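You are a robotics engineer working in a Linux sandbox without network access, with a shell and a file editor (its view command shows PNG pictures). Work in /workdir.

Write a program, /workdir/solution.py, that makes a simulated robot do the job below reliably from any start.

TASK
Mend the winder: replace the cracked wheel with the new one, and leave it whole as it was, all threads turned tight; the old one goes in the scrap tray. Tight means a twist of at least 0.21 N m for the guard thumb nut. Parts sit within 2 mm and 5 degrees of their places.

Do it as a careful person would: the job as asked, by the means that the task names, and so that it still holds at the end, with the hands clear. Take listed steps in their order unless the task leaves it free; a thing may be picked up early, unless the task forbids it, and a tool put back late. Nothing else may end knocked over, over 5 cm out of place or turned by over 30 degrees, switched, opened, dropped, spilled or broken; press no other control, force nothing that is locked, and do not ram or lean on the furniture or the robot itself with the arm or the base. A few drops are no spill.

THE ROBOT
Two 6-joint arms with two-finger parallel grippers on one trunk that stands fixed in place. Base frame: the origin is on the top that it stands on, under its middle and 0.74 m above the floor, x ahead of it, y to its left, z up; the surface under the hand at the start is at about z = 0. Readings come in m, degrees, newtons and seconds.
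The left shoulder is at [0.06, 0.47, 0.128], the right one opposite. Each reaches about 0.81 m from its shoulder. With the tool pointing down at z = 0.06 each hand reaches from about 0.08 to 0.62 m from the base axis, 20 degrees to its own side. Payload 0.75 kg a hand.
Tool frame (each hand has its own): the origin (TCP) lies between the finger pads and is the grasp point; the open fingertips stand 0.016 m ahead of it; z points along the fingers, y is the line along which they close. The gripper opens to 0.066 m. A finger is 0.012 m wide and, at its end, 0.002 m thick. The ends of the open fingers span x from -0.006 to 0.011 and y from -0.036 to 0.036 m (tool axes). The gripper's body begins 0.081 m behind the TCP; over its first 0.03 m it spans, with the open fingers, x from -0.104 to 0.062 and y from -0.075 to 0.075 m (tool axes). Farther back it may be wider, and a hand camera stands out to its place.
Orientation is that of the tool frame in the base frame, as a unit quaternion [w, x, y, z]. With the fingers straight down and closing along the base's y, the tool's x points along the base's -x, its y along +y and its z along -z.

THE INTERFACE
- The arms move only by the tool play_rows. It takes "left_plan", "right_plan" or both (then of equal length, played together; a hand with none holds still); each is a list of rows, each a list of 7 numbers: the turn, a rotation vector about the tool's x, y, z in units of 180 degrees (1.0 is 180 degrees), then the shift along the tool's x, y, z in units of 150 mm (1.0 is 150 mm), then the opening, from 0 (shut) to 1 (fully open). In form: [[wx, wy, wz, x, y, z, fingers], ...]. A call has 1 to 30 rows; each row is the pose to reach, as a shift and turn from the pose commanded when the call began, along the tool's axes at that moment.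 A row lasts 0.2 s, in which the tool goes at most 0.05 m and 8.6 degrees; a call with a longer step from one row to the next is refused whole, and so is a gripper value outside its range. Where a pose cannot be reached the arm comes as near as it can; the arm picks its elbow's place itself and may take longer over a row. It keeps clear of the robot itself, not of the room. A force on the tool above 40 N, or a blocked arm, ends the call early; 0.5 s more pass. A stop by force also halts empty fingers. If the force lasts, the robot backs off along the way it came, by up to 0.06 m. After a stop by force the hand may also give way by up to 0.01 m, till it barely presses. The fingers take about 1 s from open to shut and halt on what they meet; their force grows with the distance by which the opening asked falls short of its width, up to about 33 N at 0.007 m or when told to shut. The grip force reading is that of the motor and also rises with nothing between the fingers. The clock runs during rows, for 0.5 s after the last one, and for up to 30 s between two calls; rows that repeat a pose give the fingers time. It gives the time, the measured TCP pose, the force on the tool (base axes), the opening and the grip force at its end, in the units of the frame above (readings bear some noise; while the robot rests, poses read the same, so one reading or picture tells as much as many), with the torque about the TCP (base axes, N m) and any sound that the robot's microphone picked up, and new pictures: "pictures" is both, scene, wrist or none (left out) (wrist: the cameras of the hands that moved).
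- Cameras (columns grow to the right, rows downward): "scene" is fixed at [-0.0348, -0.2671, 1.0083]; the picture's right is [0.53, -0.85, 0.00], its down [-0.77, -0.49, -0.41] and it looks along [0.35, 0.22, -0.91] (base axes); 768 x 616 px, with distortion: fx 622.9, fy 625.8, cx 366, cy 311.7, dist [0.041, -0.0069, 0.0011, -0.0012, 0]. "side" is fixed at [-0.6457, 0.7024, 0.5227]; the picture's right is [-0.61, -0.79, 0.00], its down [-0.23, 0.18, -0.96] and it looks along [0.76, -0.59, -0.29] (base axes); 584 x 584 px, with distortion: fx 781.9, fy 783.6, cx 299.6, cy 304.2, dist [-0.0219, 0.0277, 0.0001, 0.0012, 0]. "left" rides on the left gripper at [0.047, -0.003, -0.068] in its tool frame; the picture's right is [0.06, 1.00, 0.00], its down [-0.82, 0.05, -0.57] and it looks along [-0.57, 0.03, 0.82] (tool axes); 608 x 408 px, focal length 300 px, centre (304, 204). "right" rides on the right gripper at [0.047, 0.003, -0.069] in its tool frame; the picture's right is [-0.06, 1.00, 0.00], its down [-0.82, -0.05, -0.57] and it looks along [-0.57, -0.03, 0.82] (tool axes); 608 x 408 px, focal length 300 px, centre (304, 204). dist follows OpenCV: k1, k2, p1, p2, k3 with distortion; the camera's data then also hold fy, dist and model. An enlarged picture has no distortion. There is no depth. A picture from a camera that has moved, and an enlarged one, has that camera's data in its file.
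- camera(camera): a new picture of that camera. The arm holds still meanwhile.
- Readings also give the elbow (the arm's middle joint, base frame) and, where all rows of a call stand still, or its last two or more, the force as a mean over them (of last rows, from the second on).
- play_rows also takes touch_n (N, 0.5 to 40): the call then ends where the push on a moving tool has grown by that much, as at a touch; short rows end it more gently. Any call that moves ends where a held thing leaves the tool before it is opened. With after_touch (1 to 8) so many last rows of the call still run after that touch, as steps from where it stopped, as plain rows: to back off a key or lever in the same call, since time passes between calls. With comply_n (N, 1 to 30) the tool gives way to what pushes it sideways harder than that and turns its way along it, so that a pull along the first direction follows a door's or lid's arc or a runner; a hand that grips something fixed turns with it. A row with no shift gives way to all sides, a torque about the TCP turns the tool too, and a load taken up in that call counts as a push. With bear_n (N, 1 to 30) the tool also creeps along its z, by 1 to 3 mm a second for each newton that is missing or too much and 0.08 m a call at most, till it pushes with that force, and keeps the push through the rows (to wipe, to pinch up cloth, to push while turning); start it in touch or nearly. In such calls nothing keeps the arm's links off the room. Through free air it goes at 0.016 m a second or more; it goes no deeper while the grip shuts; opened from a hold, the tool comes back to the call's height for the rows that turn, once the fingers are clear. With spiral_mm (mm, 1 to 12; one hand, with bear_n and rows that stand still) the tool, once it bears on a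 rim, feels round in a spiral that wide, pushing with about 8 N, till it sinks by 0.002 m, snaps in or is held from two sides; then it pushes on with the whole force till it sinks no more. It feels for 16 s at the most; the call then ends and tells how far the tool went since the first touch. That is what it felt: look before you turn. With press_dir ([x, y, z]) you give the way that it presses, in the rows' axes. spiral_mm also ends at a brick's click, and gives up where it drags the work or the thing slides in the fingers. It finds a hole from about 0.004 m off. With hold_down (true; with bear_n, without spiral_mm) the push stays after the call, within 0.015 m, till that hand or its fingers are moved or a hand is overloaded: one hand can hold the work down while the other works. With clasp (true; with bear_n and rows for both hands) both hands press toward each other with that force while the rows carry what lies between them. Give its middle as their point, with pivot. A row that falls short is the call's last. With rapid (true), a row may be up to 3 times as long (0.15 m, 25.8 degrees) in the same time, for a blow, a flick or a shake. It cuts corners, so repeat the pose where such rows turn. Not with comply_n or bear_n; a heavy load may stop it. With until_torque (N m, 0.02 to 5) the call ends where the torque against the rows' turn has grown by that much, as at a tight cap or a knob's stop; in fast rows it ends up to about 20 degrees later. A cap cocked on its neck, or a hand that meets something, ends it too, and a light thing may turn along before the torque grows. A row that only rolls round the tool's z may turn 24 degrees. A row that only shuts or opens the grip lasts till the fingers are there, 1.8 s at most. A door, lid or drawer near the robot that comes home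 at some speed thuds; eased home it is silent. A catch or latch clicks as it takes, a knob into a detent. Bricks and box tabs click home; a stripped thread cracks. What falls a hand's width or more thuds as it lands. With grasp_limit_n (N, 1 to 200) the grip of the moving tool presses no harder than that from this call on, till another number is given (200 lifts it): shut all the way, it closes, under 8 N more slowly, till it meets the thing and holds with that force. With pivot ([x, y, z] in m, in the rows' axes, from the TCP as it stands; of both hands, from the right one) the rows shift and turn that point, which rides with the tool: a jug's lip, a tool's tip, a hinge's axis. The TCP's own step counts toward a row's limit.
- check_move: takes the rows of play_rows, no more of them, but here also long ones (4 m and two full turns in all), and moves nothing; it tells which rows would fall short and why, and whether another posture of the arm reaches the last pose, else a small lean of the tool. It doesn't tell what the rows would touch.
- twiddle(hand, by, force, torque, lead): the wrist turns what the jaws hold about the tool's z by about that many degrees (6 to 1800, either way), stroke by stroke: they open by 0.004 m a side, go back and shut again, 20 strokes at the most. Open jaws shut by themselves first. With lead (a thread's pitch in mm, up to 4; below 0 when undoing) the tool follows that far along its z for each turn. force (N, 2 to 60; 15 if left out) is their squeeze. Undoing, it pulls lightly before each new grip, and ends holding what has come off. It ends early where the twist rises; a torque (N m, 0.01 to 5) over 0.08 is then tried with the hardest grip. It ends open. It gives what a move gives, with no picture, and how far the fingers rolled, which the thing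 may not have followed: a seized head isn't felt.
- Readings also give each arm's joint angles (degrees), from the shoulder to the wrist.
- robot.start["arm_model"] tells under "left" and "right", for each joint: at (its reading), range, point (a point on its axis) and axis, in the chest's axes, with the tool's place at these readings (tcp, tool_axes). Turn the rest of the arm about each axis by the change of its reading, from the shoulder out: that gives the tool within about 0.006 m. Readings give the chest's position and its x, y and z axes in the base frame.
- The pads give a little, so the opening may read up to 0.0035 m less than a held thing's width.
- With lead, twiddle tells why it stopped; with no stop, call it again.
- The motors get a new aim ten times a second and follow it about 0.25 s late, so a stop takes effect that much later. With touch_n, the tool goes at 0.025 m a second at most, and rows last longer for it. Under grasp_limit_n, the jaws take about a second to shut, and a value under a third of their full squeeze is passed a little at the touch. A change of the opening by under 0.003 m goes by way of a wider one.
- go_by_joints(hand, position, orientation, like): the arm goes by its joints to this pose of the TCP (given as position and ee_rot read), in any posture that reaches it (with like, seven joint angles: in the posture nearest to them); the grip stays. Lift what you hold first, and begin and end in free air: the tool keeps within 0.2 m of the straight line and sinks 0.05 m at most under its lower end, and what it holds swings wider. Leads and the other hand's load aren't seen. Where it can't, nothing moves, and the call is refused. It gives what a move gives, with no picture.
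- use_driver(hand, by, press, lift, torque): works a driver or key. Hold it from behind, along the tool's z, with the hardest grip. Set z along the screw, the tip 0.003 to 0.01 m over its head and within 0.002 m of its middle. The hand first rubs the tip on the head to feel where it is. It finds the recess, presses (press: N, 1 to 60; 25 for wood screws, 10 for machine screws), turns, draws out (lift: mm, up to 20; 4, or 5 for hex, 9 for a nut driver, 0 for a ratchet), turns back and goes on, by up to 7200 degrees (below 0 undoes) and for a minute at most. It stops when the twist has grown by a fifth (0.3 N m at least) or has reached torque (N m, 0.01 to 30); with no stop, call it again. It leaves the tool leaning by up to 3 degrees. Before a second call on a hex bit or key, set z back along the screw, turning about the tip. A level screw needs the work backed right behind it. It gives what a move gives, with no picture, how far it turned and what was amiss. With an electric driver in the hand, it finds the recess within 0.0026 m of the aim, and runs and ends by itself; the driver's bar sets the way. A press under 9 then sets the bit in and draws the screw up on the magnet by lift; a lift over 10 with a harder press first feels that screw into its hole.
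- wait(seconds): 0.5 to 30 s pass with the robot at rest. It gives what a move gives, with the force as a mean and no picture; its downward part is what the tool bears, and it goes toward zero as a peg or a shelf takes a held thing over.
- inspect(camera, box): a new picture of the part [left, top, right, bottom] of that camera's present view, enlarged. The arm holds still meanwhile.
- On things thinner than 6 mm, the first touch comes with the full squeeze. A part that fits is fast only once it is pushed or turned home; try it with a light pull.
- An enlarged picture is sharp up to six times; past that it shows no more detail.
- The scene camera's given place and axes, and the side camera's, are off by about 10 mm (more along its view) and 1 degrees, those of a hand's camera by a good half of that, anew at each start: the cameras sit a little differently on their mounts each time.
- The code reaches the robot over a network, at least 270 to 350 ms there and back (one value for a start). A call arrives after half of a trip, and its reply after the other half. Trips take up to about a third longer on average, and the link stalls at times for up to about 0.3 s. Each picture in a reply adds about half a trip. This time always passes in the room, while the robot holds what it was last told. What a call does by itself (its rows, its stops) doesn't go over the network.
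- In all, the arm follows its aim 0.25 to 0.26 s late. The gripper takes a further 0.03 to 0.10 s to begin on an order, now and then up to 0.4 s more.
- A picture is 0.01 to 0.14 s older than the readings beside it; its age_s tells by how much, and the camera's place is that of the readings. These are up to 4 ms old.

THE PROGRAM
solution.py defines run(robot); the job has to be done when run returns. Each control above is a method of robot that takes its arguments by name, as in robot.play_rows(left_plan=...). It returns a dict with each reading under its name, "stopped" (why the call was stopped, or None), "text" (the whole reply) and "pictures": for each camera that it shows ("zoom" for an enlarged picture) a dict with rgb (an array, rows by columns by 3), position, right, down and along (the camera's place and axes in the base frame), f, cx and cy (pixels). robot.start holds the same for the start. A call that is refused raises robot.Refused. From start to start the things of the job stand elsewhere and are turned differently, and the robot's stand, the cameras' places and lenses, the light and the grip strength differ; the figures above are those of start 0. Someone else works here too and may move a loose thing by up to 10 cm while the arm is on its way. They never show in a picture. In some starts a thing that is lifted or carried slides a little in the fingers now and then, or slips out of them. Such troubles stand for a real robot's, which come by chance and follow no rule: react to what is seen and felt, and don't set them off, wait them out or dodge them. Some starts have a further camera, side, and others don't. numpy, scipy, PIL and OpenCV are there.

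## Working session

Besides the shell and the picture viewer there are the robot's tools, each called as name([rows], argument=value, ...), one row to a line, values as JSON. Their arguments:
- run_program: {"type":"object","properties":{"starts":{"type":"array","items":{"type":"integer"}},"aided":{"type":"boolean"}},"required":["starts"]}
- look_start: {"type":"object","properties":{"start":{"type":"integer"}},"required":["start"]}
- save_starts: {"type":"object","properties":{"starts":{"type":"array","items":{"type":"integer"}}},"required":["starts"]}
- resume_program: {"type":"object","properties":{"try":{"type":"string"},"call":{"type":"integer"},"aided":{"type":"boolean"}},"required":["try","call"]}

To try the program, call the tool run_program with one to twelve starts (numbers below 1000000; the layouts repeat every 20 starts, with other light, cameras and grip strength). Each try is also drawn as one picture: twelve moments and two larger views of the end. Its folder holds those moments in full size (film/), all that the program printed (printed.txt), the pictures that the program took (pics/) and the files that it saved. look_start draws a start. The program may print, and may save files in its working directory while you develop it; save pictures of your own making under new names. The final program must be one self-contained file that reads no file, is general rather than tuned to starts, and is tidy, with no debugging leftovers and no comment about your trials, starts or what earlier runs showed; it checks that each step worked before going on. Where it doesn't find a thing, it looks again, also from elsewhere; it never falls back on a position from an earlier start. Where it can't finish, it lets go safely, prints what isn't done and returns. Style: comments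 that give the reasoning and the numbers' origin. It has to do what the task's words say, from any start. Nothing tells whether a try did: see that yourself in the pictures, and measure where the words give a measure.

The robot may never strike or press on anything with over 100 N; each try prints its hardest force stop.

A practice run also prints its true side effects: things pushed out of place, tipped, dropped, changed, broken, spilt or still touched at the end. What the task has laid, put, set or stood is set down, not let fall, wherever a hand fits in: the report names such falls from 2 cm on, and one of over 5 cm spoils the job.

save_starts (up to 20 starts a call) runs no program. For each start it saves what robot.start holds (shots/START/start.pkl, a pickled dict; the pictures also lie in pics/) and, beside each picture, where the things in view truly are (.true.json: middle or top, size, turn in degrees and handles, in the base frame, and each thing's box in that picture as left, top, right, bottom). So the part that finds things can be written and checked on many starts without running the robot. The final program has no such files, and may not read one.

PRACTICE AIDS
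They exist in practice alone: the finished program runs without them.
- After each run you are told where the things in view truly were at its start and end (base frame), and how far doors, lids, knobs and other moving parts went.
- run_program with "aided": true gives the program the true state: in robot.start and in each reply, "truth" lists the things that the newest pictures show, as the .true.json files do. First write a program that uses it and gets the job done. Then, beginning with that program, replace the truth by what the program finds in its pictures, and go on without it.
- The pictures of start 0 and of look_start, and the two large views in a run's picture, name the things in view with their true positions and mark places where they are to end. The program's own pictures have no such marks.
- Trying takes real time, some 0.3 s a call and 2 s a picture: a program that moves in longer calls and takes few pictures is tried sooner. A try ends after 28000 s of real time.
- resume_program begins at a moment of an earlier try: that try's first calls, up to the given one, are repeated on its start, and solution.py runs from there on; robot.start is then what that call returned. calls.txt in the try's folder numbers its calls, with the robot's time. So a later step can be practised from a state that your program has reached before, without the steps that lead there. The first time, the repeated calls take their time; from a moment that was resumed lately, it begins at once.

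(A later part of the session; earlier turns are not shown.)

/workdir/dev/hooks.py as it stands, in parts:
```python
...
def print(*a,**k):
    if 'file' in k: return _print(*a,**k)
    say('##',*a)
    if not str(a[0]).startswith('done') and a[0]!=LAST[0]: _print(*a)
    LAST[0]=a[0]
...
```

run_program(starts=[1012,1013,1014,1015,1016,1017,1018,1019,1020,1021,1022,1023])

```text
start 1012: the program ran to its end; ended at 633 s after 447 calls; force stops 0; side effects: none; picture: runs/038_start1012/film.png
truly, at the start (base frame, m): new wheel middle [0.371, 0.009, 0.007], turned -52.0 degrees; wheel guard middle [0.295, 0.08, 0.059], turned -90.0 degrees; guard thumb nut middle [0.295, 0.08, 0.079], turned -90.0 degrees; scrap tray top [0.275, -0.16, 0.004], turned -90.0 degrees; scrap tray middle [0.275, -0.16, 0.013], turned -90.0 degrees; leaflet middle [0.543, 0.099, 0.133], turned -81.0 degrees; flask cup middle [0.615, -0.46, 0.232], turned -90.0 degrees
truly, at the end (base frame, m): wheel guard middle [0.295, 0.08, 0.059], turned -82.0 degrees; guard thumb nut middle [0.295, 0.08, 0.079], turned 27.0 degrees; cracked wheel middle [0.272, -0.159, 0.011], turned -89.0 degrees; scrap tray top [0.275, -0.161, 0.004], turned -90.0 degrees; flask cup middle [0.615, -0.46, 0.232], turned -90.0 degrees; vacuum flask middle [0.615, -0.46, 0.127], turned -90.0 degrees; scrap tray middle [0.275, -0.161, 0.013], turned -90.0 degrees
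done: see what stands where
done: unscrew the thumb nut
done: take off the guard
done: put the cracked wheel in the tray
done: fit the new wheel
done: fit the guard
the nut bears 0.35 N m
done: screw the nut on tight
done: look it all over

start 1013: the program ran to its end; ended at 605 s after 440 calls; force stops 0; side effects: none; picture: runs/038_start1013/film.png
truly, at the start (base frame, m): new wheel middle [0.182, 0.314, 0.007], turned 111.0 degrees; wheel guard middle [0.195, 0.03, 0.059], turned -90.0 degrees; guard thumb nut middle [0.195, 0.03, 0.079], turned -90.0 degrees; scrap tray top [0.175, -0.21, 0.004], turned -90.0 degrees; leaflet middle [0.404, 0.014, 0.133], turned -79.0 degrees; scrap tray middle [0.175, -0.21, 0.013], turned -90.0 degrees
truly, at the end (base frame, m): new wheel middle [0.195, 0.03, 0.058], turned 132.0 degrees; wheel guard middle [0.195, 0.03, 0.059], turned -148.0 degrees; guard thumb nut middle [0.195, 0.03, 0.079], turned 155.0 degrees; cracked wheel middle [0.174, -0.21, 0.011], turned -64.0 degrees; scrap tray top [0.175, -0.21, 0.004], turned -90.0 degrees; flask cup middle [0.515, -0.51, 0.232], turned -90.0 degrees; vacuum flask middle [0.515, -0.51, 0.127], turned -90.0 degrees; scrap tray middle [0.175, -0.21, 0.013], turned -90.0 degrees
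done: see what stands where
done: unscrew the thumb nut
done: take off the guard
done: put the cracked wheel in the tray
done: fit the new wheel
done: fit the guard
the nut bears 0.40 N m
done: screw the nut on tight
done: look it all over

start 1014: the program ran to its end; ended at 687 s after 489 calls; force stops 0; side effects: none; picture: runs/038_start1014/film.png
truly, at the start (base frame, m): new wheel middle [0.125, 0.104, 0.007], turned -17.0 degrees; wheel guard middle [0.245, -0.07, 0.059], turned -90.0 degrees; guard thumb nut middle [0.245, -0.07, 0.079], turned -90.0 degrees; scrap tray top [0.225, -0.31, 0.004], turned -90.0 degrees; leaflet middle [0.484, 0.017, 0.133], turned -86.0 degrees; scrap tray middle [0.225, -0.31, 0.013], turned -90.0 degrees
truly, at the end (base frame, m): new wheel middle [0.245, -0.07, 0.058], turned 180.0 degrees; wheel guard middle [0.245, -0.07, 0.059], turned -132.0 degrees; guard thumb nut middle [0.245, -0.07, 0.079], turned -178.0 degrees; cracked wheel middle [0.23, -0.309, 0.011], turned -58.0 degrees; scrap tray top [0.225, -0.31, 0.004], turned -90.0 degrees; scrap tray middle [0.225, -0.31, 0.013], turned -90.0 degrees; flask cup middle [0.565, -0.61, 0.232], turned -90.0 degrees; vacuum flask middle [0.565, -0.61, 0.127], turned -90.0 degrees
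done: see what stands where
done: unscrew the thumb nut
done: take off the guard
done: put the cracked wheel in the tray
done: fit the new wheel
done: fit the guard
the nut bears 0.38 N m
done: screw the nut on tight
done: look it all over

start 1015: the program ran to its end; ended at 721 s after 469 calls; force stops 0; side effects: none; picture: runs/038_start1015/film.png
truly, at the start (base frame, m): new wheel middle [0.15, 0.278, 0.007], turned -144.0 degrees; wheel guard middle [0.145, 0.08, 0.059], turned -90.0 degrees; guard thumb nut middle [0.145, 0.08, 0.079], turned -90.0 degrees; scrap tray top [0.125, -0.16, 0.004], turned -90.0 degrees; flask cup middle [0.465, -0.46, 0.232], turned -90.0 degrees; vacuum flask middle [0.465, -0.46, 0.127], turned -90.0 degrees; leaflet middle [0.373, 0.154, 0.133], turned -85.0 degrees; calculator middle [0.415, 0.62, 0.01], turned -100.0 degrees
truly, at the end (base frame, m): new wheel middle [0.145, 0.08, 0.058], turned -123.0 degrees; wheel guard middle [0.145, 0.081, 0.059], turned -108.0 degrees; guard thumb nut middle [0.145, 0.08, 0.079], turned 102.0 degrees; cracked wheel middle [0.128, -0.16, 0.011], turned -61.0 degrees; scrap tray top [0.125, -0.161, 0.004], turned -90.0 degrees; flask cup middle [0.465, -0.46, 0.232], turned -90.0 degrees; vacuum flask middle [0.465, -0.46, 0.127], turned -90.0 degrees; leaflet middle [0.373, 0.154, 0.133], turned -85.0 degrees; calculator middle [0.415, 0.62, 0.01], turned -100.0 degrees; scrap tray middle [0.125, -0.161, 0.013], turned -90.0 degrees
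done: see what stands where
done: unscrew the thumb nut
done: take off the guard
done: put the cracked wheel in the tray
done: fit the new wheel
done: fit the guard
the nut bears 0.35 N m
done: screw the nut on tight
done: look it all over

start 1016: the program ran to its end; ended at 685 s after 470 calls; force stops 0; side effects: none; picture: runs/038_start1016/film.png
truly, at the start (base frame, m): new wheel middle [0.072, 0.254, 0.007], turned -90.0 degrees; wheel guard middle [0.145, 0.08, 0.059], turned -90.0 degrees; guard thumb nut middle [0.145, 0.08, 0.079], turned -90.0 degrees; scrap tray top [0.125, -0.16, 0.004], turned -90.0 degrees; flask cup middle [0.465, -0.46, 0.232], turned -90.0 degrees; vacuum flask middle [0.465, -0.46, 0.127], turned -90.0 degrees; leaflet middle [0.376, 0.089, 0.133], turned -89.0 degrees; calculator middle [0.415, 0.62, 0.01], turned -100.0 degrees
truly, at the end (base frame, m): new wheel middle [0.145, 0.08, 0.058], turned -43.0 degrees; wheel guard middle [0.145, 0.079, 0.059], turned 169.0 degrees; guard thumb nut middle [0.145, 0.08, 0.079], turned 79.0 degrees; cracked wheel middle [0.122, -0.161, 0.011], turned -105.0 degrees; scrap tray top [0.125, -0.16, 0.004], turned -90.0 degrees; flask cup middle [0.465, -0.46, 0.232], turned -90.0 degrees; vacuum flask middle [0.465, -0.46, 0.127], turned -90.0 degrees; calculator middle [0.415, 0.62, 0.01], turned -100.0 degrees; scrap tray middle [0.125, -0.16, 0.013], turned -90.0 degrees; leaflet middle [0.376, 0.089, 0.133], turned -89.0 degrees
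done: see what stands where
done: unscrew the thumb nut
done: take off the guard
done: put the cracked wheel in the tray
done: fit the new wheel
done: fit the guard
the nut bears 0.37 N m
done: screw the nut on tight
done: look it all over

start 1017: the program ran to its end; ended at 608 s after 410 calls; force stops 0; side effects: none; picture: runs/038_start1017/film.png
truly, at the start (base frame, m): new wheel middle [0.289, 0.222, 0.007], turned -102.0 degrees; wheel guard middle [0.195, -0.02, 0.059], turned -90.0 degrees; guard thumb nut middle [0.195, -0.02, 0.079], turned -90.0 degrees; scrap tray top [0.175, -0.26, 0.004], turned -90.0 degrees; leaflet middle [0.371, -0.069, 0.133], turned -85.0 degrees; scrap tray middle [0.175, -0.26, 0.013], turned -90.0 degrees; flask cup middle [0.515, -0.56, 0.232], turned -90.0 degrees
truly, at the end (base frame, m): new wheel middle [0.195, -0.02, 0.058], turned -173.0 degrees; wheel guard middle [0.195, -0.02, 0.059], turned 144.0 degrees; guard thumb nut middle [0.195, -0.02, 0.079], turned -6.0 degrees; cracked wheel middle [0.176, -0.26, 0.011], turned -60.0 degrees; scrap tray top [0.175, -0.26, 0.004], turned -90.0 degrees; flask cup middle [0.515, -0.56, 0.232], turned -90.0 degrees; vacuum flask middle [0.515, -0.56, 0.127], turned -90.0 degrees; scrap tray middle [0.175, -0.26, 0.013], turned -90.0 degrees; leaflet middle [0.371, -0.069, 0.133], turned -85.0 degrees
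done: see what stands where
done: unscrew the thumb nut
done: take off the guard
done: put the cracked wheel in the tray
done: fit the new wheel
done: fit the guard
the nut bears 0.35 N m
done: screw the nut on tight
done: look it all over

start 1018: the program ran to its end; ended at 609 s after 430 calls; force stops 0; side effects: none; picture: runs/038_start1018/film.png
truly, at the start (base frame, m): new wheel middle [0.162, 0.35, 0.007], turned 40.0 degrees; wheel guard middle [0.145, 0.08, 0.059], turned -90.0 degrees; guard thumb nut middle [0.145, 0.08, 0.079], turned -90.0 degrees; scrap tray top [0.125, -0.16, 0.004], turned -90.0 degrees; flask cup middle [0.465, -0.46, 0.232], turned -90.0 degrees; vacuum flask middle [0.465, -0.46, 0.127], turned -90.0 degrees; leaflet middle [0.354, 0.205, 0.133], turned -79.0 degrees; calculator middle [0.415, 0.62, 0.01], turned -100.0 degrees
truly, at the end (base frame, m): new wheel middle [0.145, 0.08, 0.058], turned 91.0 degrees; wheel guard middle [0.145, 0.081, 0.059], turned -60.0 degrees; guard thumb nut middle [0.145, 0.08, 0.079], turned -102.0 degrees; cracked wheel middle [0.13, -0.165, 0.011], turned -58.0 degrees; scrap tray top [0.125, -0.16, 0.004], turned -90.0 degrees; flask cup middle [0.465, -0.46, 0.232], turned -90.0 degrees; vacuum flask middle [0.465, -0.46, 0.127], turned -90.0 degrees; leaflet middle [0.354, 0.205, 0.133], turned -79.0 degrees; calculator middle [0.415, 0.62, 0.01], turned -100.0 degrees; scrap tray middle [0.125, -0.16, 0.013], turned -90.0 degrees
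done: see what stands where
done: unscrew the thumb nut
done: take off the guard
done: put the cracked wheel in the tray
done: fit the new wheel
done: fit the guard
the nut bears 0.41 N m
done: screw the nut on tight
done: look it all over

start 1019: the program ran to its end; ended at 748 s after 510 calls; force stops 0; side effects: none; picture: runs/038_start1019/film.png
truly, at the start (base frame, m): new wheel middle [0.135, 0.145, 0.007], turned -34.0 degrees; wheel guard middle [0.195, -0.02, 0.059], turned -90.0 degrees; guard thumb nut middle [0.195, -0.02, 0.079], turned -90.0 degrees; scrap tray top [0.175, -0.26, 0.004], turned -90.0 degrees; leaflet middle [0.436, 0.078, 0.133], turned -92.0 degrees; scrap tray middle [0.175, -0.26, 0.013], turned -90.0 degrees; flask cup middle [0.515, -0.56, 0.232], turned -90.0 degrees
truly, at the end (base frame, m): new wheel middle [0.195, -0.02, 0.058], turned 15.0 degrees; wheel guard middle [0.195, -0.02, 0.059], turned -151.0 degrees; guard thumb nut middle [0.195, -0.02, 0.079], turned 32.0 degrees; cracked wheel middle [0.173, -0.26, 0.011], turned -65.0 degrees; scrap tray top [0.175, -0.26, 0.004], turned -90.0 degrees; flask cup middle [0.515, -0.56, 0.232], turned -90.0 degrees; vacuum flask middle [0.515, -0.56, 0.127], turned -90.0 degrees; scrap tray middle [0.175, -0.26, 0.013], turned -90.0 degrees
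done: see what stands where
the thumb nut slipped out of the fingers; trying again
the thumb nut slipped out of the fingers; trying again
done: unscrew the thumb nut
done: take off the guard
done: put the cracked wheel in the tray
done: fit the new wheel
done: fit the guard
the nut bears 0.39 N m
done: screw the nut on tight
done: look it all over

start 1020: the program ran to its end; ended at 697 s after 482 calls; force stops 0; side effects: none; picture: runs/038_start1020/film.png
truly, at the start (base frame, m): new wheel middle [0.298, 0.292, 0.007], turned 17.0 degrees; wheel guard middle [0.295, 0.08, 0.059], turned -90.0 degrees; guard thumb nut middle [0.295, 0.08, 0.079], turned -90.0 degrees; scrap tray top [0.275, -0.16, 0.004], turned -90.0 degrees; scrap tray middle [0.275, -0.16, 0.013], turned -90.0 degrees; leaflet middle [0.547, 0.097, 0.133], turned -87.0 degrees
truly, at the end (base frame, m): new wheel middle [0.295, 0.08, 0.058], turned 23.0 degrees; wheel guard middle [0.295, 0.079, 0.059], turned -60.0 degrees; guard thumb nut middle [0.295, 0.08, 0.079], turned -66.0 degrees; cracked wheel middle [0.28, -0.159, 0.011], turned -127.0 degrees; scrap tray top [0.275, -0.16, 0.004], turned -90.0 degrees; flask cup middle [0.615, -0.46, 0.232], turned -90.0 degrees; vacuum flask middle [0.615, -0.46, 0.127], turned -90.0 degrees; scrap tray middle [0.275, -0.16, 0.013], turned -90.0 degrees
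done: see what stands where
done: unscrew the thumb nut
done: take off the guard
done: put the cracked wheel in the tray
done: fit the new wheel
done: fit the guard
the nut bears 0.40 N m
done: screw the nut on tight
done: look it all over

start 1021: the program ran to its end; ended at 666 s after 445 calls; force stops 0; side effects: none; picture: runs/038_start1021/film.png
truly, at the start (base frame, m): new wheel middle [0.414, 0.244, 0.007], turned 178.0 degrees; wheel guard middle [0.295, -0.02, 0.059], turned -90.0 degrees; guard thumb nut middle [0.295, -0.02, 0.079], turned -90.0 degrees; scrap tray top [0.275, -0.26, 0.004], turned -90.0 degrees; leaflet middle [0.473, -0.075, 0.133], turned -84.0 degrees; scrap tray middle [0.275, -0.26, 0.013], turned -90.0 degrees
truly, at the end (base frame, m): new wheel middle [0.295, -0.02, 0.058], turned 124.0 degrees; wheel guard middle [0.295, -0.019, 0.059], turned 173.0 degrees; guard thumb nut middle [0.295, -0.02, 0.079], turned -134.0 degrees; cracked wheel middle [0.271, -0.258, 0.011], turned -60.0 degrees; scrap tray top [0.275, -0.26, 0.004], turned -90.0 degrees; scrap tray middle [0.275, -0.26, 0.013], turned -90.0 degrees; flask cup middle [0.615, -0.56, 0.232], turned -90.0 degrees; vacuum flask middle [0.615, -0.56, 0.127], turned -90.0 degrees; calculator middle [0.565, 0.52, 0.01], turned -100.0 degrees
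done: see what stands where
done: unscrew the thumb nut
done: take off the guard
done: put the cracked wheel in the tray
done: fit the new wheel
done: fit the guard
the nut bears 0.34 N m
done: screw the nut on tight
done: look it all over

start 1022: the program ran to its end; ended at 780 s after 551 calls; force stops 0; side effects: none; picture: runs/038_start1022/film.png
truly, at the start (base frame, m): new wheel middle [0.213, 0.273, 0.007], turned 100.0 degrees; wheel guard middle [0.195, 0.08, 0.059], turned -90.0 degrees; guard thumb nut middle [0.195, 0.08, 0.079], turned -90.0 degrees; scrap tray top [0.175, -0.16, 0.004], turned -90.0 degrees; flask cup middle [0.515, -0.46, 0.232], turned -90.0 degrees; vacuum flask middle [0.515, -0.46, 0.127], turned -90.0 degrees; leaflet middle [0.463, 0.128, 0.133], turned -86.0 degrees
truly, at the end (base frame, m): new wheel middle [0.195, 0.08, 0.058], turned 120.0 degrees; wheel guard middle [0.195, 0.081, 0.059], turned 157.0 degrees; guard thumb nut middle [0.195, 0.08, 0.079], turned 28.0 degrees; cracked wheel middle [0.186, -0.161, 0.011], turned -64.0 degrees; scrap tray top [0.175, -0.161, 0.004], turned -90.0 degrees; flask cup middle [0.515, -0.46, 0.232], turned -90.0 degrees; vacuum flask middle [0.515, -0.46, 0.127], turned -90.0 degrees; calculator middle [0.465, 0.62, 0.01], turned -100.0 degrees; scrap tray middle [0.175, -0.161, 0.013], turned -90.0 degrees
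done: see what stands where
done: unscrew the thumb nut
done: take off the guard
done: put the cracked wheel in the tray
done: fit the new wheel
done: fit the guard
the thumb nut slipped out of the fingers; trying again
the nut bears 0.37 N m
done: screw the nut on tight
done: look it all over

start 1023: the program ran to its end; ended at 716 s after 476 calls; force stops 0; side effects: none; picture: runs/038_start1023/film.png
truly, at the start (base frame, m): new wheel middle [0.318, 0.226, 0.007], turned 122.0 degrees; wheel guard middle [0.245, 0.08, 0.059], turned -90.0 degrees; guard thumb nut middle [0.245, 0.08, 0.079], turned -90.0 degrees; scrap tray top [0.225, -0.16, 0.004], turned -90.0 degrees; leaflet middle [0.499, 0.126, 0.133], turned -81.0 degrees; scrap tray middle [0.225, -0.16, 0.013], turned -90.0 degrees; flask cup middle [0.565, -0.46, 0.232], turned -90.0 degrees
truly, at the end (base frame, m): new wheel middle [0.245, 0.08, 0.058], turned 11.0 degrees; wheel guard middle [0.245, 0.08, 0.059], turned -79.0 degrees; guard thumb nut middle [0.245, 0.08, 0.079], turned -102.0 degrees; cracked wheel middle [0.223, -0.158, 0.011], turned -65.0 degrees; scrap tray top [0.225, -0.16, 0.004], turned -90.0 degrees; flask cup middle [0.565, -0.46, 0.232], turned -90.0 degrees; vacuum flask middle [0.565, -0.46, 0.127], turned -90.0 degrees; calculator middle [0.515, 0.62, 0.01], turned -100.0 degrees; scrap tray middle [0.225, -0.16, 0.013], turned -90.0 degrees
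done: see what stands where
done: unscrew the thumb nut
done: take off the guard
done: put the cracked wheel in the tray
done: fit the new wheel
done: fit the guard
the nut bears 0.35 N m
done: screw the nut on tight
done: look it all over
```

```bash
cd /workdir && cmp solution.py /tmp/final_c.py && echo same && ls runs/038_start1012 runs/038_start1012/film && ls runs/038_start1012/pics | wc -l && ls runs/038_start1012/pics | tail -60 | grep png | tr '\n' ' '; cat /tmp/pm.py
```

```text
same
runs/038_start1012:
calls.txt
film
film.png
pics
printed.txt
solution.py

runs/038_start1012/film:
00_0s.png
01_18s.png
02_42s.png
03_80s.png
04_116s.png
05_147s.png
06_211s.png
07_267s.png
08_370s.png
09_509s.png
10_568s.png
11_633s.png
178
327_zoom.png 333_zoom.png 343_zoom.png 347_zoom.png 351_zoom.png 355_left.png 356_zoom.png 364_left.png 365_zoom.png 378_left.png 379_zoom.png 384_zoom.png 395_zoom.png 399_zoom.png 404_zoom.png 408_left.png 409_zoom.png 414_left.png 415_zoom.png 428_zoom.png 439_zoom.png 445_zoom.png 450_zoom.png 457_zoom.png 464_zoom.png 469_zoom.png 475_zoom.png 485_zoom.png 493_scene.png 494_zoom.png import sys; sys.path.insert(0,'/workdir/dev')
from lib import *
run=sys.argv[1]; ns=[int(x) for x in sys.argv[2:]]
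L={l['n']:l for l in pickle.load(open(glob.glob('/workdir/runs/%s*/log.pkl'%run)[0],'rb'))}
ims=[];names=[]
for n in ns:
    P=L[n]['r']['pictures']
    if P: ims.append(cv2.imdecode(list(P.values())[0]['png'],1)[...,::-1]); names.append(str(n))
    for t in L[n]['r'].get('truth') or []:
        if t['name'] in('wheel guard','guard thumb nut') and 'centre' in t: print(n,t['name'][-5:],mm(t['centre']).round(),t['tilt'],end=' | ')
    print()
cv2.imwrite('/workdir/view/m.jpg',montage(ims,4,names,(380,255)),[1,85])
```

View /workdir/runs/038_start1012/film.png

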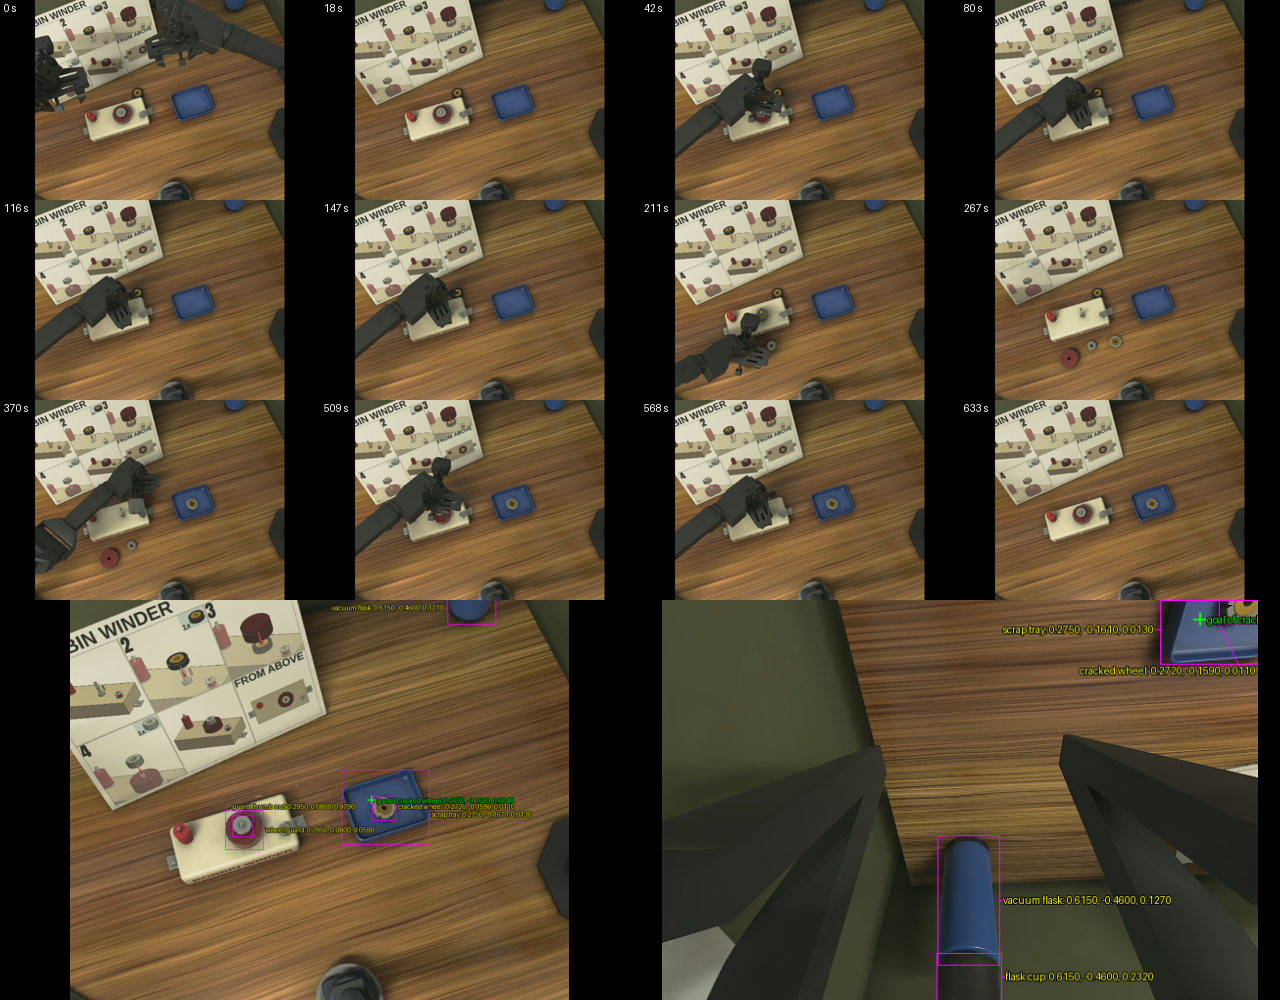

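```bash
cd /workdir && python3 - <<'EOF'
import glob,cv2,numpy as np,os
fs=[f for f in sorted(glob.glob('runs/038_start1012/pics/*.png')) if 262<=int(os.path.basename(f)[:3])<=356]
print(len(fs))
fs=fs[-36:]
ims=[]
for f in fs:
    im=cv2.resize(cv2.imread(f),(240,161)); cv2.putText(im,os.path.basename(f)[:-4],(3,14),0,0.45,(0,255,255),1); ims.append(im)
while len(ims)%6: ims.append(np.zeros_like(ims[0]))
cv2.imwrite('view/check1012.jpg',np.vstack([np.hstack(ims[i:i+6]) for i in range(0,len(ims),6)]),[1,85])
EOF
```

```text
17
```

View /workdir/view/check1012.jpg

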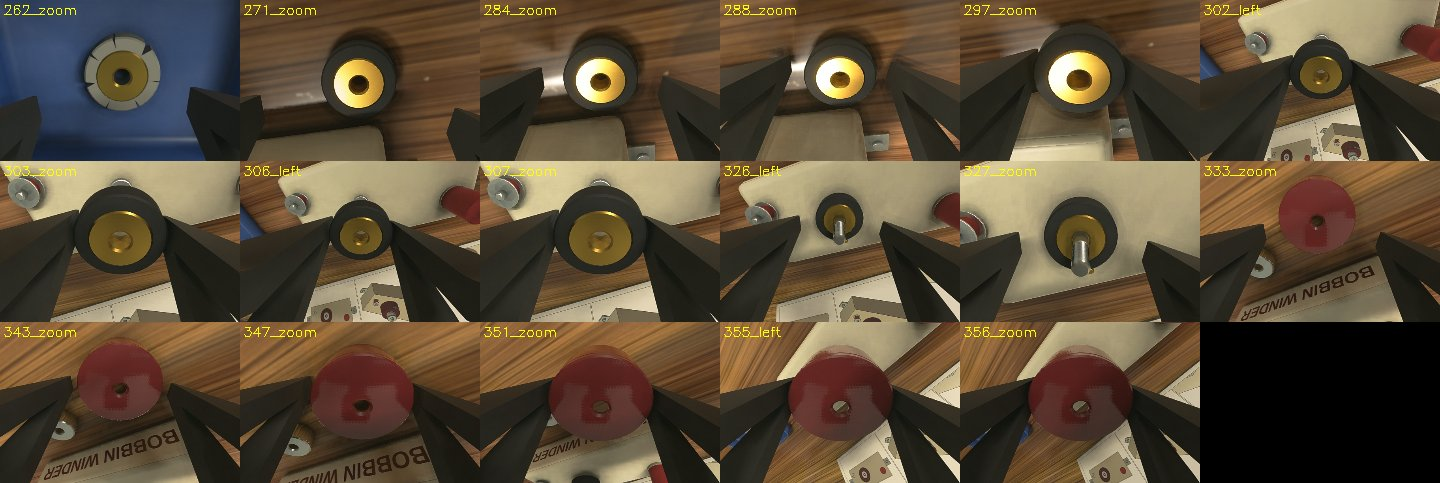

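run_program(starts=[1024,1025,1026,1027,1028,1029,1030,1031,1032,1033,1034,1035])

```text
start 1024: the program ran to its end; ended at 613 s after 422 calls; force stops 0; side effects: none; picture: runs/039_start1024/film.png
truly, at the start (base frame, m): new wheel middle [0.169, 0.259, 0.007], turned -157.0 degrees; wheel guard middle [0.145, -0.02, 0.059], turned -90.0 degrees; guard thumb nut middle [0.145, -0.02, 0.079], turned -90.0 degrees; scrap tray top [0.125, -0.26, 0.004], turned -90.0 degrees; leaflet middle [0.369, 0.083, 0.133], turned -78.0 degrees; scrap tray middle [0.125, -0.26, 0.013], turned -90.0 degrees; flask cup middle [0.465, -0.56, 0.232], turned -90.0 degrees
truly, at the end (base frame, m): new wheel middle [0.145, -0.02, 0.058], turned 136.0 degrees; wheel guard middle [0.145, -0.019, 0.059], turned 153.0 degrees; guard thumb nut middle [0.145, -0.02, 0.079], turned -139.0 degrees; cracked wheel middle [0.123, -0.259, 0.011], turned -59.0 degrees; scrap tray top [0.125, -0.26, 0.004], turned -90.0 degrees; flask cup middle [0.465, -0.56, 0.232], turned -90.0 degrees; vacuum flask middle [0.465, -0.56, 0.127], turned -90.0 degrees; calculator middle [0.415, 0.52, 0.01], turned -100.0 degrees; scrap tray middle [0.125, -0.26, 0.013], turned -90.0 degrees; leaflet middle [0.369, 0.083, 0.133], turned -78.0 degrees
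done: see what stands where
done: unscrew the thumb nut
done: take off the guard
done: put the cracked wheel in the tray
done: fit the new wheel
done: fit the guard
the nut bears 0.34 N m
done: screw the nut on tight
done: look it all over

start 1025: the program ran to its end; ended at 701 s after 466 calls; force stops 0; side effects: none; picture: runs/039_start1025/film.png
truly, at the start (base frame, m): new wheel middle [0.158, 0.1, 0.007], turned 173.0 degrees; wheel guard middle [0.295, 0.03, 0.059], turned -90.0 degrees; guard thumb nut middle [0.295, 0.03, 0.079], turned -90.0 degrees; scrap tray top [0.275, -0.21, 0.004], turned -90.0 degrees; leaflet middle [0.513, -0.011, 0.133], turned -76.0 degrees; scrap tray middle [0.275, -0.21, 0.013], turned -90.0 degrees
truly, at the end (base frame, m): new wheel middle [0.295, 0.03, 0.058], turned -139.0 degrees; wheel guard middle [0.295, 0.03, 0.059], turned -80.0 degrees; guard thumb nut middle [0.295, 0.03, 0.079], turned 78.0 degrees; cracked wheel middle [0.277, -0.207, 0.011], turned -118.0 degrees; scrap tray top [0.275, -0.209, 0.004], turned -90.0 degrees; flask cup middle [0.615, -0.51, 0.232], turned -90.0 degrees; scrap tray middle [0.275, -0.209, 0.013], turned -90.0 degrees; vacuum flask middle [0.615, -0.51, 0.127], turned -90.0 degrees
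done: see what stands where
done: unscrew the thumb nut
done: take off the guard
done: put the cracked wheel in the tray
done: fit the new wheel
done: fit the guard
the nut bears 0.37 N m
done: screw the nut on tight
done: look it all over

start 1026: the program ran to its end; ended at 669 s after 463 calls; force stops 0; side effects: none; picture: runs/039_start1026/film.png
truly, at the start (base frame, m): new wheel middle [0.317, -0.029, 0.007], turned -109.0 degrees; wheel guard middle [0.195, 0.03, 0.059], turned -90.0 degrees; guard thumb nut middle [0.195, 0.03, 0.079], turned -90.0 degrees; scrap tray top [0.175, -0.21, 0.004], turned -90.0 degrees; leaflet middle [0.475, 0.009, 0.133], turned -89.0 degrees; scrap tray middle [0.175, -0.21, 0.013], turned -90.0 degrees; flask cup middle [0.515, -0.51, 0.232], turned -90.0 degrees; vacuum flask middle [0.515, -0.51, 0.127], turned -90.0 degrees
truly, at the end (base frame, m): new wheel middle [0.195, 0.03, 0.058], turned -70.0 degrees; wheel guard middle [0.195, 0.029, 0.059], turned -52.0 degrees; guard thumb nut middle [0.195, 0.03, 0.079], turned 75.0 degrees; cracked wheel middle [0.175, -0.21, 0.011], turned -62.0 degrees; scrap tray top [0.175, -0.21, 0.004], turned -90.0 degrees; flask cup middle [0.515, -0.51, 0.232], turned -90.0 degrees; vacuum flask middle [0.515, -0.51, 0.127], turned -90.0 degrees; scrap tray middle [0.175, -0.21, 0.013], turned -90.0 degrees
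done: see what stands where
done: unscrew the thumb nut
done: take off the guard
done: put the cracked wheel in the tray
done: fit the new wheel
done: fit the guard
the nut bears 0.42 N m
done: screw the nut on tight
done: look it all over

start 1027: the program ran to its end; ended at 665 s after 471 calls; force stops 0; side effects: none; picture: runs/039_start1027/film.png
truly, at the start (base frame, m): new wheel middle [0.226, 0.306, 0.007], turned -112.0 degrees; wheel guard middle [0.145, 0.08, 0.059], turned -90.0 degrees; guard thumb nut middle [0.145, 0.08, 0.079], turned -90.0 degrees; scrap tray top [0.125, -0.16, 0.004], turned -90.0 degrees; flask cup middle [0.465, -0.46, 0.232], turned -90.0 degrees; vacuum flask middle [0.465, -0.46, 0.127], turned -90.0 degrees; calculator middle [0.415, 0.62, 0.01], turned -100.0 degrees; leaflet middle [0.372, 0.101, 0.133], turned -90.0 degrees
truly, at the end (base frame, m): new wheel middle [0.145, 0.08, 0.058], turned -69.0 degrees; wheel guard middle [0.145, 0.081, 0.059], turned -120.0 degrees; guard thumb nut middle [0.145, 0.08, 0.079], turned 51.0 degrees; cracked wheel middle [0.122, -0.161, 0.011], turned -64.0 degrees; scrap tray top [0.125, -0.16, 0.004], turned -90.0 degrees; flask cup middle [0.465, -0.46, 0.232], turned -90.0 degrees; vacuum flask middle [0.465, -0.46, 0.127], turned -90.0 degrees; calculator middle [0.415, 0.62, 0.01], turned -100.0 degrees; leaflet middle [0.372, 0.101, 0.133], turned -90.0 degrees; scrap tray middle [0.125, -0.16, 0.013], turned -90.0 degrees
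done: see what stands where
done: unscrew the thumb nut
done: take off the guard
done: put the cracked wheel in the tray
done: fit the new wheel
done: fit the guard
the nut bears 0.33 N m
done: screw the nut on tight
done: look it all over

start 1028: the program ran to its end; ended at 727 s after 468 calls; force stops 0; side effects: none; picture: runs/039_start1028/film.png
truly, at the start (base frame, m): new wheel middle [0.171, 0.244, 0.007], turned 51.0 degrees; wheel guard middle [0.145, 0.03, 0.059], turned -90.0 degrees; guard thumb nut middle [0.145, 0.03, 0.079], turned -90.0 degrees; scrap tray top [0.125, -0.21, 0.004], turned -90.0 degrees; leaflet middle [0.374, -0.009, 0.133], turned -83.0 degrees; scrap tray middle [0.125, -0.21, 0.013], turned -90.0 degrees; flask cup middle [0.465, -0.51, 0.232], turned -90.0 degrees
truly, at the end (base frame, m): new wheel middle [0.145, 0.03, 0.058], turned 108.0 degrees; wheel guard middle [0.145, 0.031, 0.059], turned -60.0 degrees; guard thumb nut middle [0.145, 0.03, 0.079], turned -70.0 degrees; cracked wheel middle [0.126, -0.21, 0.011], turned -60.0 degrees; scrap tray top [0.125, -0.211, 0.004], turned -90.0 degrees; flask cup middle [0.465, -0.51, 0.232], turned -90.0 degrees; vacuum flask middle [0.465, -0.51, 0.127], turned -90.0 degrees; scrap tray middle [0.125, -0.211, 0.013], turned -90.0 degrees
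done: see what stands where
done: unscrew the thumb nut
done: take off the guard
done: put the cracked wheel in the tray
done: fit the new wheel
done: fit the guard
the nut bears 0.37 N m
done: screw the nut on tight
done: look it all over

start 1029: the program ran to its end; ended at 613 s after 442 calls; force stops 0; side effects: none; picture: runs/039_start1029/film.png
truly, at the start (base frame, m): new wheel middle [0.32, 0.323, 0.007], turned -133.0 degrees; wheel guard middle [0.245, 0.08, 0.059], turned -90.0 degrees; guard thumb nut middle [0.245, 0.08, 0.079], turned -90.0 degrees; scrap tray top [0.225, -0.16, 0.004], turned -90.0 degrees; leaflet middle [0.473, 0.049, 0.133], turned -101.0 degrees; scrap tray middle [0.225, -0.16, 0.013], turned -90.0 degrees
truly, at the end (base frame, m): new wheel middle [0.245, 0.08, 0.058], turned -140.0 degrees; wheel guard middle [0.245, 0.079, 0.059], turned -51.0 degrees; guard thumb nut middle [0.245, 0.08, 0.079], turned 136.0 degrees; cracked wheel middle [0.221, -0.161, 0.011], turned 178.0 degrees; scrap tray top [0.225, -0.16, 0.004], turned -90.0 degrees; flask cup middle [0.565, -0.46, 0.232], turned -90.0 degrees; vacuum flask middle [0.565, -0.46, 0.127], turned -90.0 degrees; scrap tray middle [0.225, -0.16, 0.013], turned -90.0 degrees; calculator middle [0.515, 0.62, 0.01], turned -100.0 degrees
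done: see what stands where
done: unscrew the thumb nut
done: take off the guard
done: put the cracked wheel in the tray
done: fit the new wheel
done: fit the guard
the nut bears 0.33 N m
done: screw the nut on tight
done: look it all over

start 1030: the program ran to its end; ended at 1209 s after 828 calls; force stops 0; side effects: none; picture: runs/039_start1030/film.png
truly, at the start (base frame, m): new wheel middle [0.151, -0.029, 0.007], turned 154.0 degrees; wheel guard middle [0.245, 0.03, 0.059], turned -90.0 degrees; guard thumb nut middle [0.245, 0.03, 0.079], turned -90.0 degrees; scrap tray top [0.225, -0.21, 0.004], turned -90.0 degrees; leaflet middle [0.504, -0.057, 0.133], turned -91.0 degrees; scrap tray middle [0.225, -0.21, 0.013], turned -90.0 degrees; flask cup middle [0.565, -0.51, 0.232], turned -90.0 degrees
truly, at the end (base frame, m): new wheel middle [0.245, 0.03, 0.058], turned 130.0 degrees; wheel guard middle [0.245, 0.031, 0.059], turned -90.0 degrees; guard thumb nut middle [0.245, 0.03, 0.079], turned -44.0 degrees; cracked wheel middle [0.226, -0.211, 0.011], turned -59.0 degrees; scrap tray top [0.225, -0.21, 0.004], turned -90.0 degrees; flask cup middle [0.565, -0.51, 0.232], turned -90.0 degrees; vacuum flask middle [0.565, -0.51, 0.127], turned -90.0 degrees; scrap tray middle [0.225, -0.21, 0.013], turned -90.0 degrees; calculator middle [0.515, 0.57, 0.01], turned -100.0 degrees
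done: see what stands where
done: unscrew the thumb nut
done: take off the guard
done: put the cracked wheel in the tray
done: fit the new wheel
done: fit the guard
the thumb nut slipped out of the fingers; trying again
the thumb nut slipped out of the fingers; trying again
the nut bears 0.39 N m
done: screw the nut on tight
done: look it all over

start 1031: the program ran to its end; ended at 619 s after 429 calls; force stops 0; side effects: none; picture: runs/039_start1031/film.png
truly, at the start (base frame, m): new wheel middle [0.234, 0.3, 0.007], turned -132.0 degrees; wheel guard middle [0.245, -0.02, 0.059], turned -90.0 degrees; guard thumb nut middle [0.245, -0.02, 0.079], turned -90.0 degrees; scrap tray top [0.225, -0.26, 0.004], turned -90.0 degrees; leaflet middle [0.512, 0.096, 0.133], turned -95.0 degrees; scrap tray middle [0.225, -0.26, 0.013], turned -90.0 degrees
truly, at the end (base frame, m): new wheel middle [0.245, -0.02, 0.058], turned 171.0 degrees; wheel guard middle [0.245, -0.021, 0.059], turned 177.0 degrees; guard thumb nut middle [0.245, -0.02, 0.079], turned 139.0 degrees; cracked wheel middle [0.223, -0.258, 0.011], turned -61.0 degrees; scrap tray top [0.225, -0.26, 0.004], turned -90.0 degrees; flask cup middle [0.565, -0.56, 0.232], turned -90.0 degrees; vacuum flask middle [0.565, -0.56, 0.127], turned -90.0 degrees; scrap tray middle [0.225, -0.26, 0.013], turned -90.0 degrees; calculator middle [0.515, 0.52, 0.01], turned -100.0 degrees
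done: see what stands where
done: unscrew the thumb nut
done: take off the guard
done: put the cracked wheel in the tray
done: fit the new wheel
done: fit the guard
the nut bears 0.34 N m
done: screw the nut on tight
done: look it all over

start 1032: the program ran to its end; ended at 778 s after 540 calls; force stops 0; side effects: none; picture: runs/039_start1032/film.png
truly, at the start (base frame, m): new wheel middle [0.371, 0.009, 0.007], turned -52.0 degrees; wheel guard middle [0.295, 0.08, 0.059], turned -90.0 degrees; guard thumb nut middle [0.295, 0.08, 0.079], turned -90.0 degrees; scrap tray top [0.275, -0.16, 0.004], turned -90.0 degrees; scrap tray middle [0.275, -0.16, 0.013], turned -90.0 degrees; leaflet middle [0.543, 0.099, 0.133], turned -81.0 degrees; flask cup middle [0.615, -0.46, 0.232], turned -90.0 degrees
truly, at the end (base frame, m): wheel guard middle [0.295, 0.08, 0.059], turned -88.0 degrees; guard thumb nut middle [0.295, 0.08, 0.079], turned -43.0 degrees; cracked wheel middle [0.268, -0.157, 0.011], turned -77.0 degrees; scrap tray top [0.275, -0.16, 0.004], turned -90.0 degrees; flask cup middle [0.615, -0.46, 0.232], turned -90.0 degrees; vacuum flask middle [0.615, -0.46, 0.127], turned -90.0 degrees; scrap tray middle [0.275, -0.16, 0.013], turned -90.0 degrees
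done: see what stands where
done: unscrew the thumb nut
done: take off the guard
done: put the cracked wheel in the tray
done: fit the new wheel
done: fit the guard
the thumb nut slipped out of the fingers; trying again
the nut bears 0.39 N m
done: screw the nut on tight
done: look it all over

start 1033: the program ran to its end; ended at 576 s after 402 calls; force stops 0; side effects: none; picture: runs/039_start1033/film.png
truly, at the start (base frame, m): new wheel middle [0.182, 0.314, 0.007], turned 111.0 degrees; wheel guard middle [0.195, 0.03, 0.059], turned -90.0 degrees; guard thumb nut middle [0.195, 0.03, 0.079], turned -90.0 degrees; scrap tray top [0.175, -0.21, 0.004], turned -90.0 degrees; leaflet middle [0.404, 0.014, 0.133], turned -79.0 degrees; scrap tray middle [0.175, -0.21, 0.013], turned -90.0 degrees
truly, at the end (base frame, m): new wheel middle [0.195, 0.03, 0.058], turned 128.0 degrees; wheel guard middle [0.195, 0.03, 0.059], turned -110.0 degrees; guard thumb nut middle [0.195, 0.03, 0.079], turned 155.0 degrees; cracked wheel middle [0.175, -0.209, 0.011], turned -58.0 degrees; scrap tray top [0.175, -0.21, 0.004], turned -90.0 degrees; flask cup middle [0.515, -0.51, 0.232], turned -90.0 degrees; vacuum flask middle [0.515, -0.51, 0.127], turned -90.0 degrees; scrap tray middle [0.175, -0.21, 0.013], turned -90.0 degrees
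done: see what stands where
done: unscrew the thumb nut
done: take off the guard
done: put the cracked wheel in the tray
done: fit the new wheel
done: fit the guard
the nut bears 0.39 N m
done: screw the nut on tight
done: look it all over

start 1034: the program ran to its end; ended at 670 s after 465 calls; force stops 0; side effects: none; picture: runs/039_start1034/film.png
truly, at the start (base frame, m): new wheel middle [0.125, 0.104, 0.007], turned -17.0 degrees; wheel guard middle [0.245, -0.07, 0.059], turned -90.0 degrees; guard thumb nut middle [0.245, -0.07, 0.079], turned -90.0 degrees; scrap tray top [0.225, -0.31, 0.004], turned -90.0 degrees; leaflet middle [0.484, 0.017, 0.133], turned -86.0 degrees; scrap tray middle [0.225, -0.31, 0.013], turned -90.0 degrees; flask cup middle [0.565, -0.61, 0.232], turned -90.0 degrees
truly, at the end (base frame, m): new wheel middle [0.245, -0.07, 0.058], turned -36.0 degrees; wheel guard middle [0.245, -0.069, 0.059], turned -109.0 degrees; guard thumb nut middle [0.245, -0.07, 0.079], turned 153.0 degrees; cracked wheel middle [0.223, -0.305, 0.011], turned -58.0 degrees; scrap tray top [0.225, -0.305, 0.004], turned -90.0 degrees; scrap tray middle [0.225, -0.305, 0.013], turned -90.0 degrees; flask cup middle [0.565, -0.61, 0.232], turned -90.0 degrees; vacuum flask middle [0.565, -0.61, 0.127], turned -90.0 degrees
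done: see what stands where
done: unscrew the thumb nut
done: take off the guard
done: put the cracked wheel in the tray
done: fit the new wheel
done: fit the guard
the nut bears 0.44 N m
done: screw the nut on tight
done: look it all over

start 1035: the program ran to its end; ended at 77 s after 43 calls; force stops 0; side effects: none; picture: runs/039_start1035/film.png
truly, at the start (base frame, m): new wheel middle [0.15, 0.278, 0.007], turned -144.0 degrees; wheel guard middle [0.145, 0.08, 0.059], turned -90.0 degrees; guard thumb nut middle [0.145, 0.08, 0.079], turned -90.0 degrees; scrap tray top [0.125, -0.16, 0.004], turned -90.0 degrees; flask cup middle [0.465, -0.46, 0.232], turned -90.0 degrees; vacuum flask middle [0.465, -0.46, 0.127], turned -90.0 degrees; leaflet middle [0.373, 0.154, 0.133], turned -85.0 degrees
truly, at the end (base frame, m): new wheel middle [0.15, 0.278, 0.007], turned -144.0 degrees; wheel guard middle [0.145, 0.08, 0.059], turned -90.0 degrees; guard thumb nut middle [0.145, 0.08, 0.079], turned -90.0 degrees; scrap tray top [0.125, -0.16, 0.004], turned -90.0 degrees; flask cup middle [0.465, -0.46, 0.232], turned -90.0 degrees; vacuum flask middle [0.465, -0.46, 0.127], turned -90.0 degrees; calculator middle [0.415, 0.62, 0.01], turned -100.0 degrees; leaflet middle [0.373, 0.154, 0.133], turned -85.0 degrees; scrap tray middle [0.125, -0.16, 0.013], turned -90.0 degrees
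done: see what stands where
stopped, as the left hand's camera doesn't make out the winder. Not done: unscrew the thumb nut; take off the guard; put the cracked wheel in the tray; fit the new wheel; fit the guard; screw the nut on tight; look it all over
```

```bash
cd /workdir && cmp solution.py /tmp/final_c.py && echo same; ls runs/039_start1035/pics | tr '\n' ' '; cat runs/039_start1035/calls.txt | cut -c1-150 | head -50; python3 - <<'EOF'
import glob,cv2,numpy as np,os
fs=sorted(glob.glob('runs/039_start1035/pics/*.png'))
ims=[]
for f in fs[:20]:
    im=cv2.resize(cv2.imread(f),(380,255)); cv2.putText(im,os.path.basename(f)[:-4],(3,14),0,0.5,(0,255,255),1); ims.append(im)
while len(ims)%4: ims.append(np.zeros_like(ims[0]))
cv2.imwrite('view/check1035.jpg',np.vstack([np.hstack(ims[i:i+4]) for i in range(0,len(ims),4)]),[1,88])
EOF
```

```text
same
000_left.json 000_left.png 000_right.json 000_right.png 000_scene.json 000_scene.png 000_side.json 000_side.png 003_scene.json 003_scene.png 004_scene.json 004_scene.png 005_scene.json 005_scene.png 006_scene.json 006_scene.png 007_zoom.json 007_zoom.png 008_zoom.json 008_zoom.png 009_zoom.json 009_zoom.png 016_left.json 016_left.png 017_left.json 017_left.png 018_left.json 018_left.png 021_left.json 021_left.png 022_left.json 022_left.png 028_left.json 028_left.png 029_left.json 029_left.png 034_left.json 034_left.png 035_left.json 035_left.png 040_left.json 040_left.png 041_left.json 041_left.png 046_left.json 046_left.png 047_left.json 047_left.png 1 2.5 s play_rows
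2 4.3 s play_rows
3 4.7 s camera
4 5.2 s camera
5 8.0 s camera
6 8.6 s camera
7 10.0 s inspect
8 11.0 s inspect
9 11.9 s inspect
10 13.8 s play_rows
11 15.0 s play_rows
12 15.4 s check_move
13 21.2 s play_rows
14 21.6 s camera
15 22.1 s camera
16 22.6 s camera
17 23.2 s check_move
18 25.6 s play_rows
19 25.9 s camera
20 26.4 s camera
21 26.9 s check_move
22 33.8 s play_rows
23 37.2 s play_rows
24 37.6 s camera
25 38.1 s camera
26 38.6 s check_move
27 45.5 s play_rows
28 47.7 s play_rows
29 48.0 s camera
30 48.6 s camera
31 49.3 s check_move
32 56.1 s play_rows
33 57.2 s play_rows
34 57.5 s camera
35 58.0 s camera
36 58.6 s check_move
37 65.5 s play_rows
38 68.9 s play_rows
39 69.2 s camera
40 69.7 s camera
41 70.9 s play_rows
42 71.3 s check_move
43 76.9 s play_rows
```

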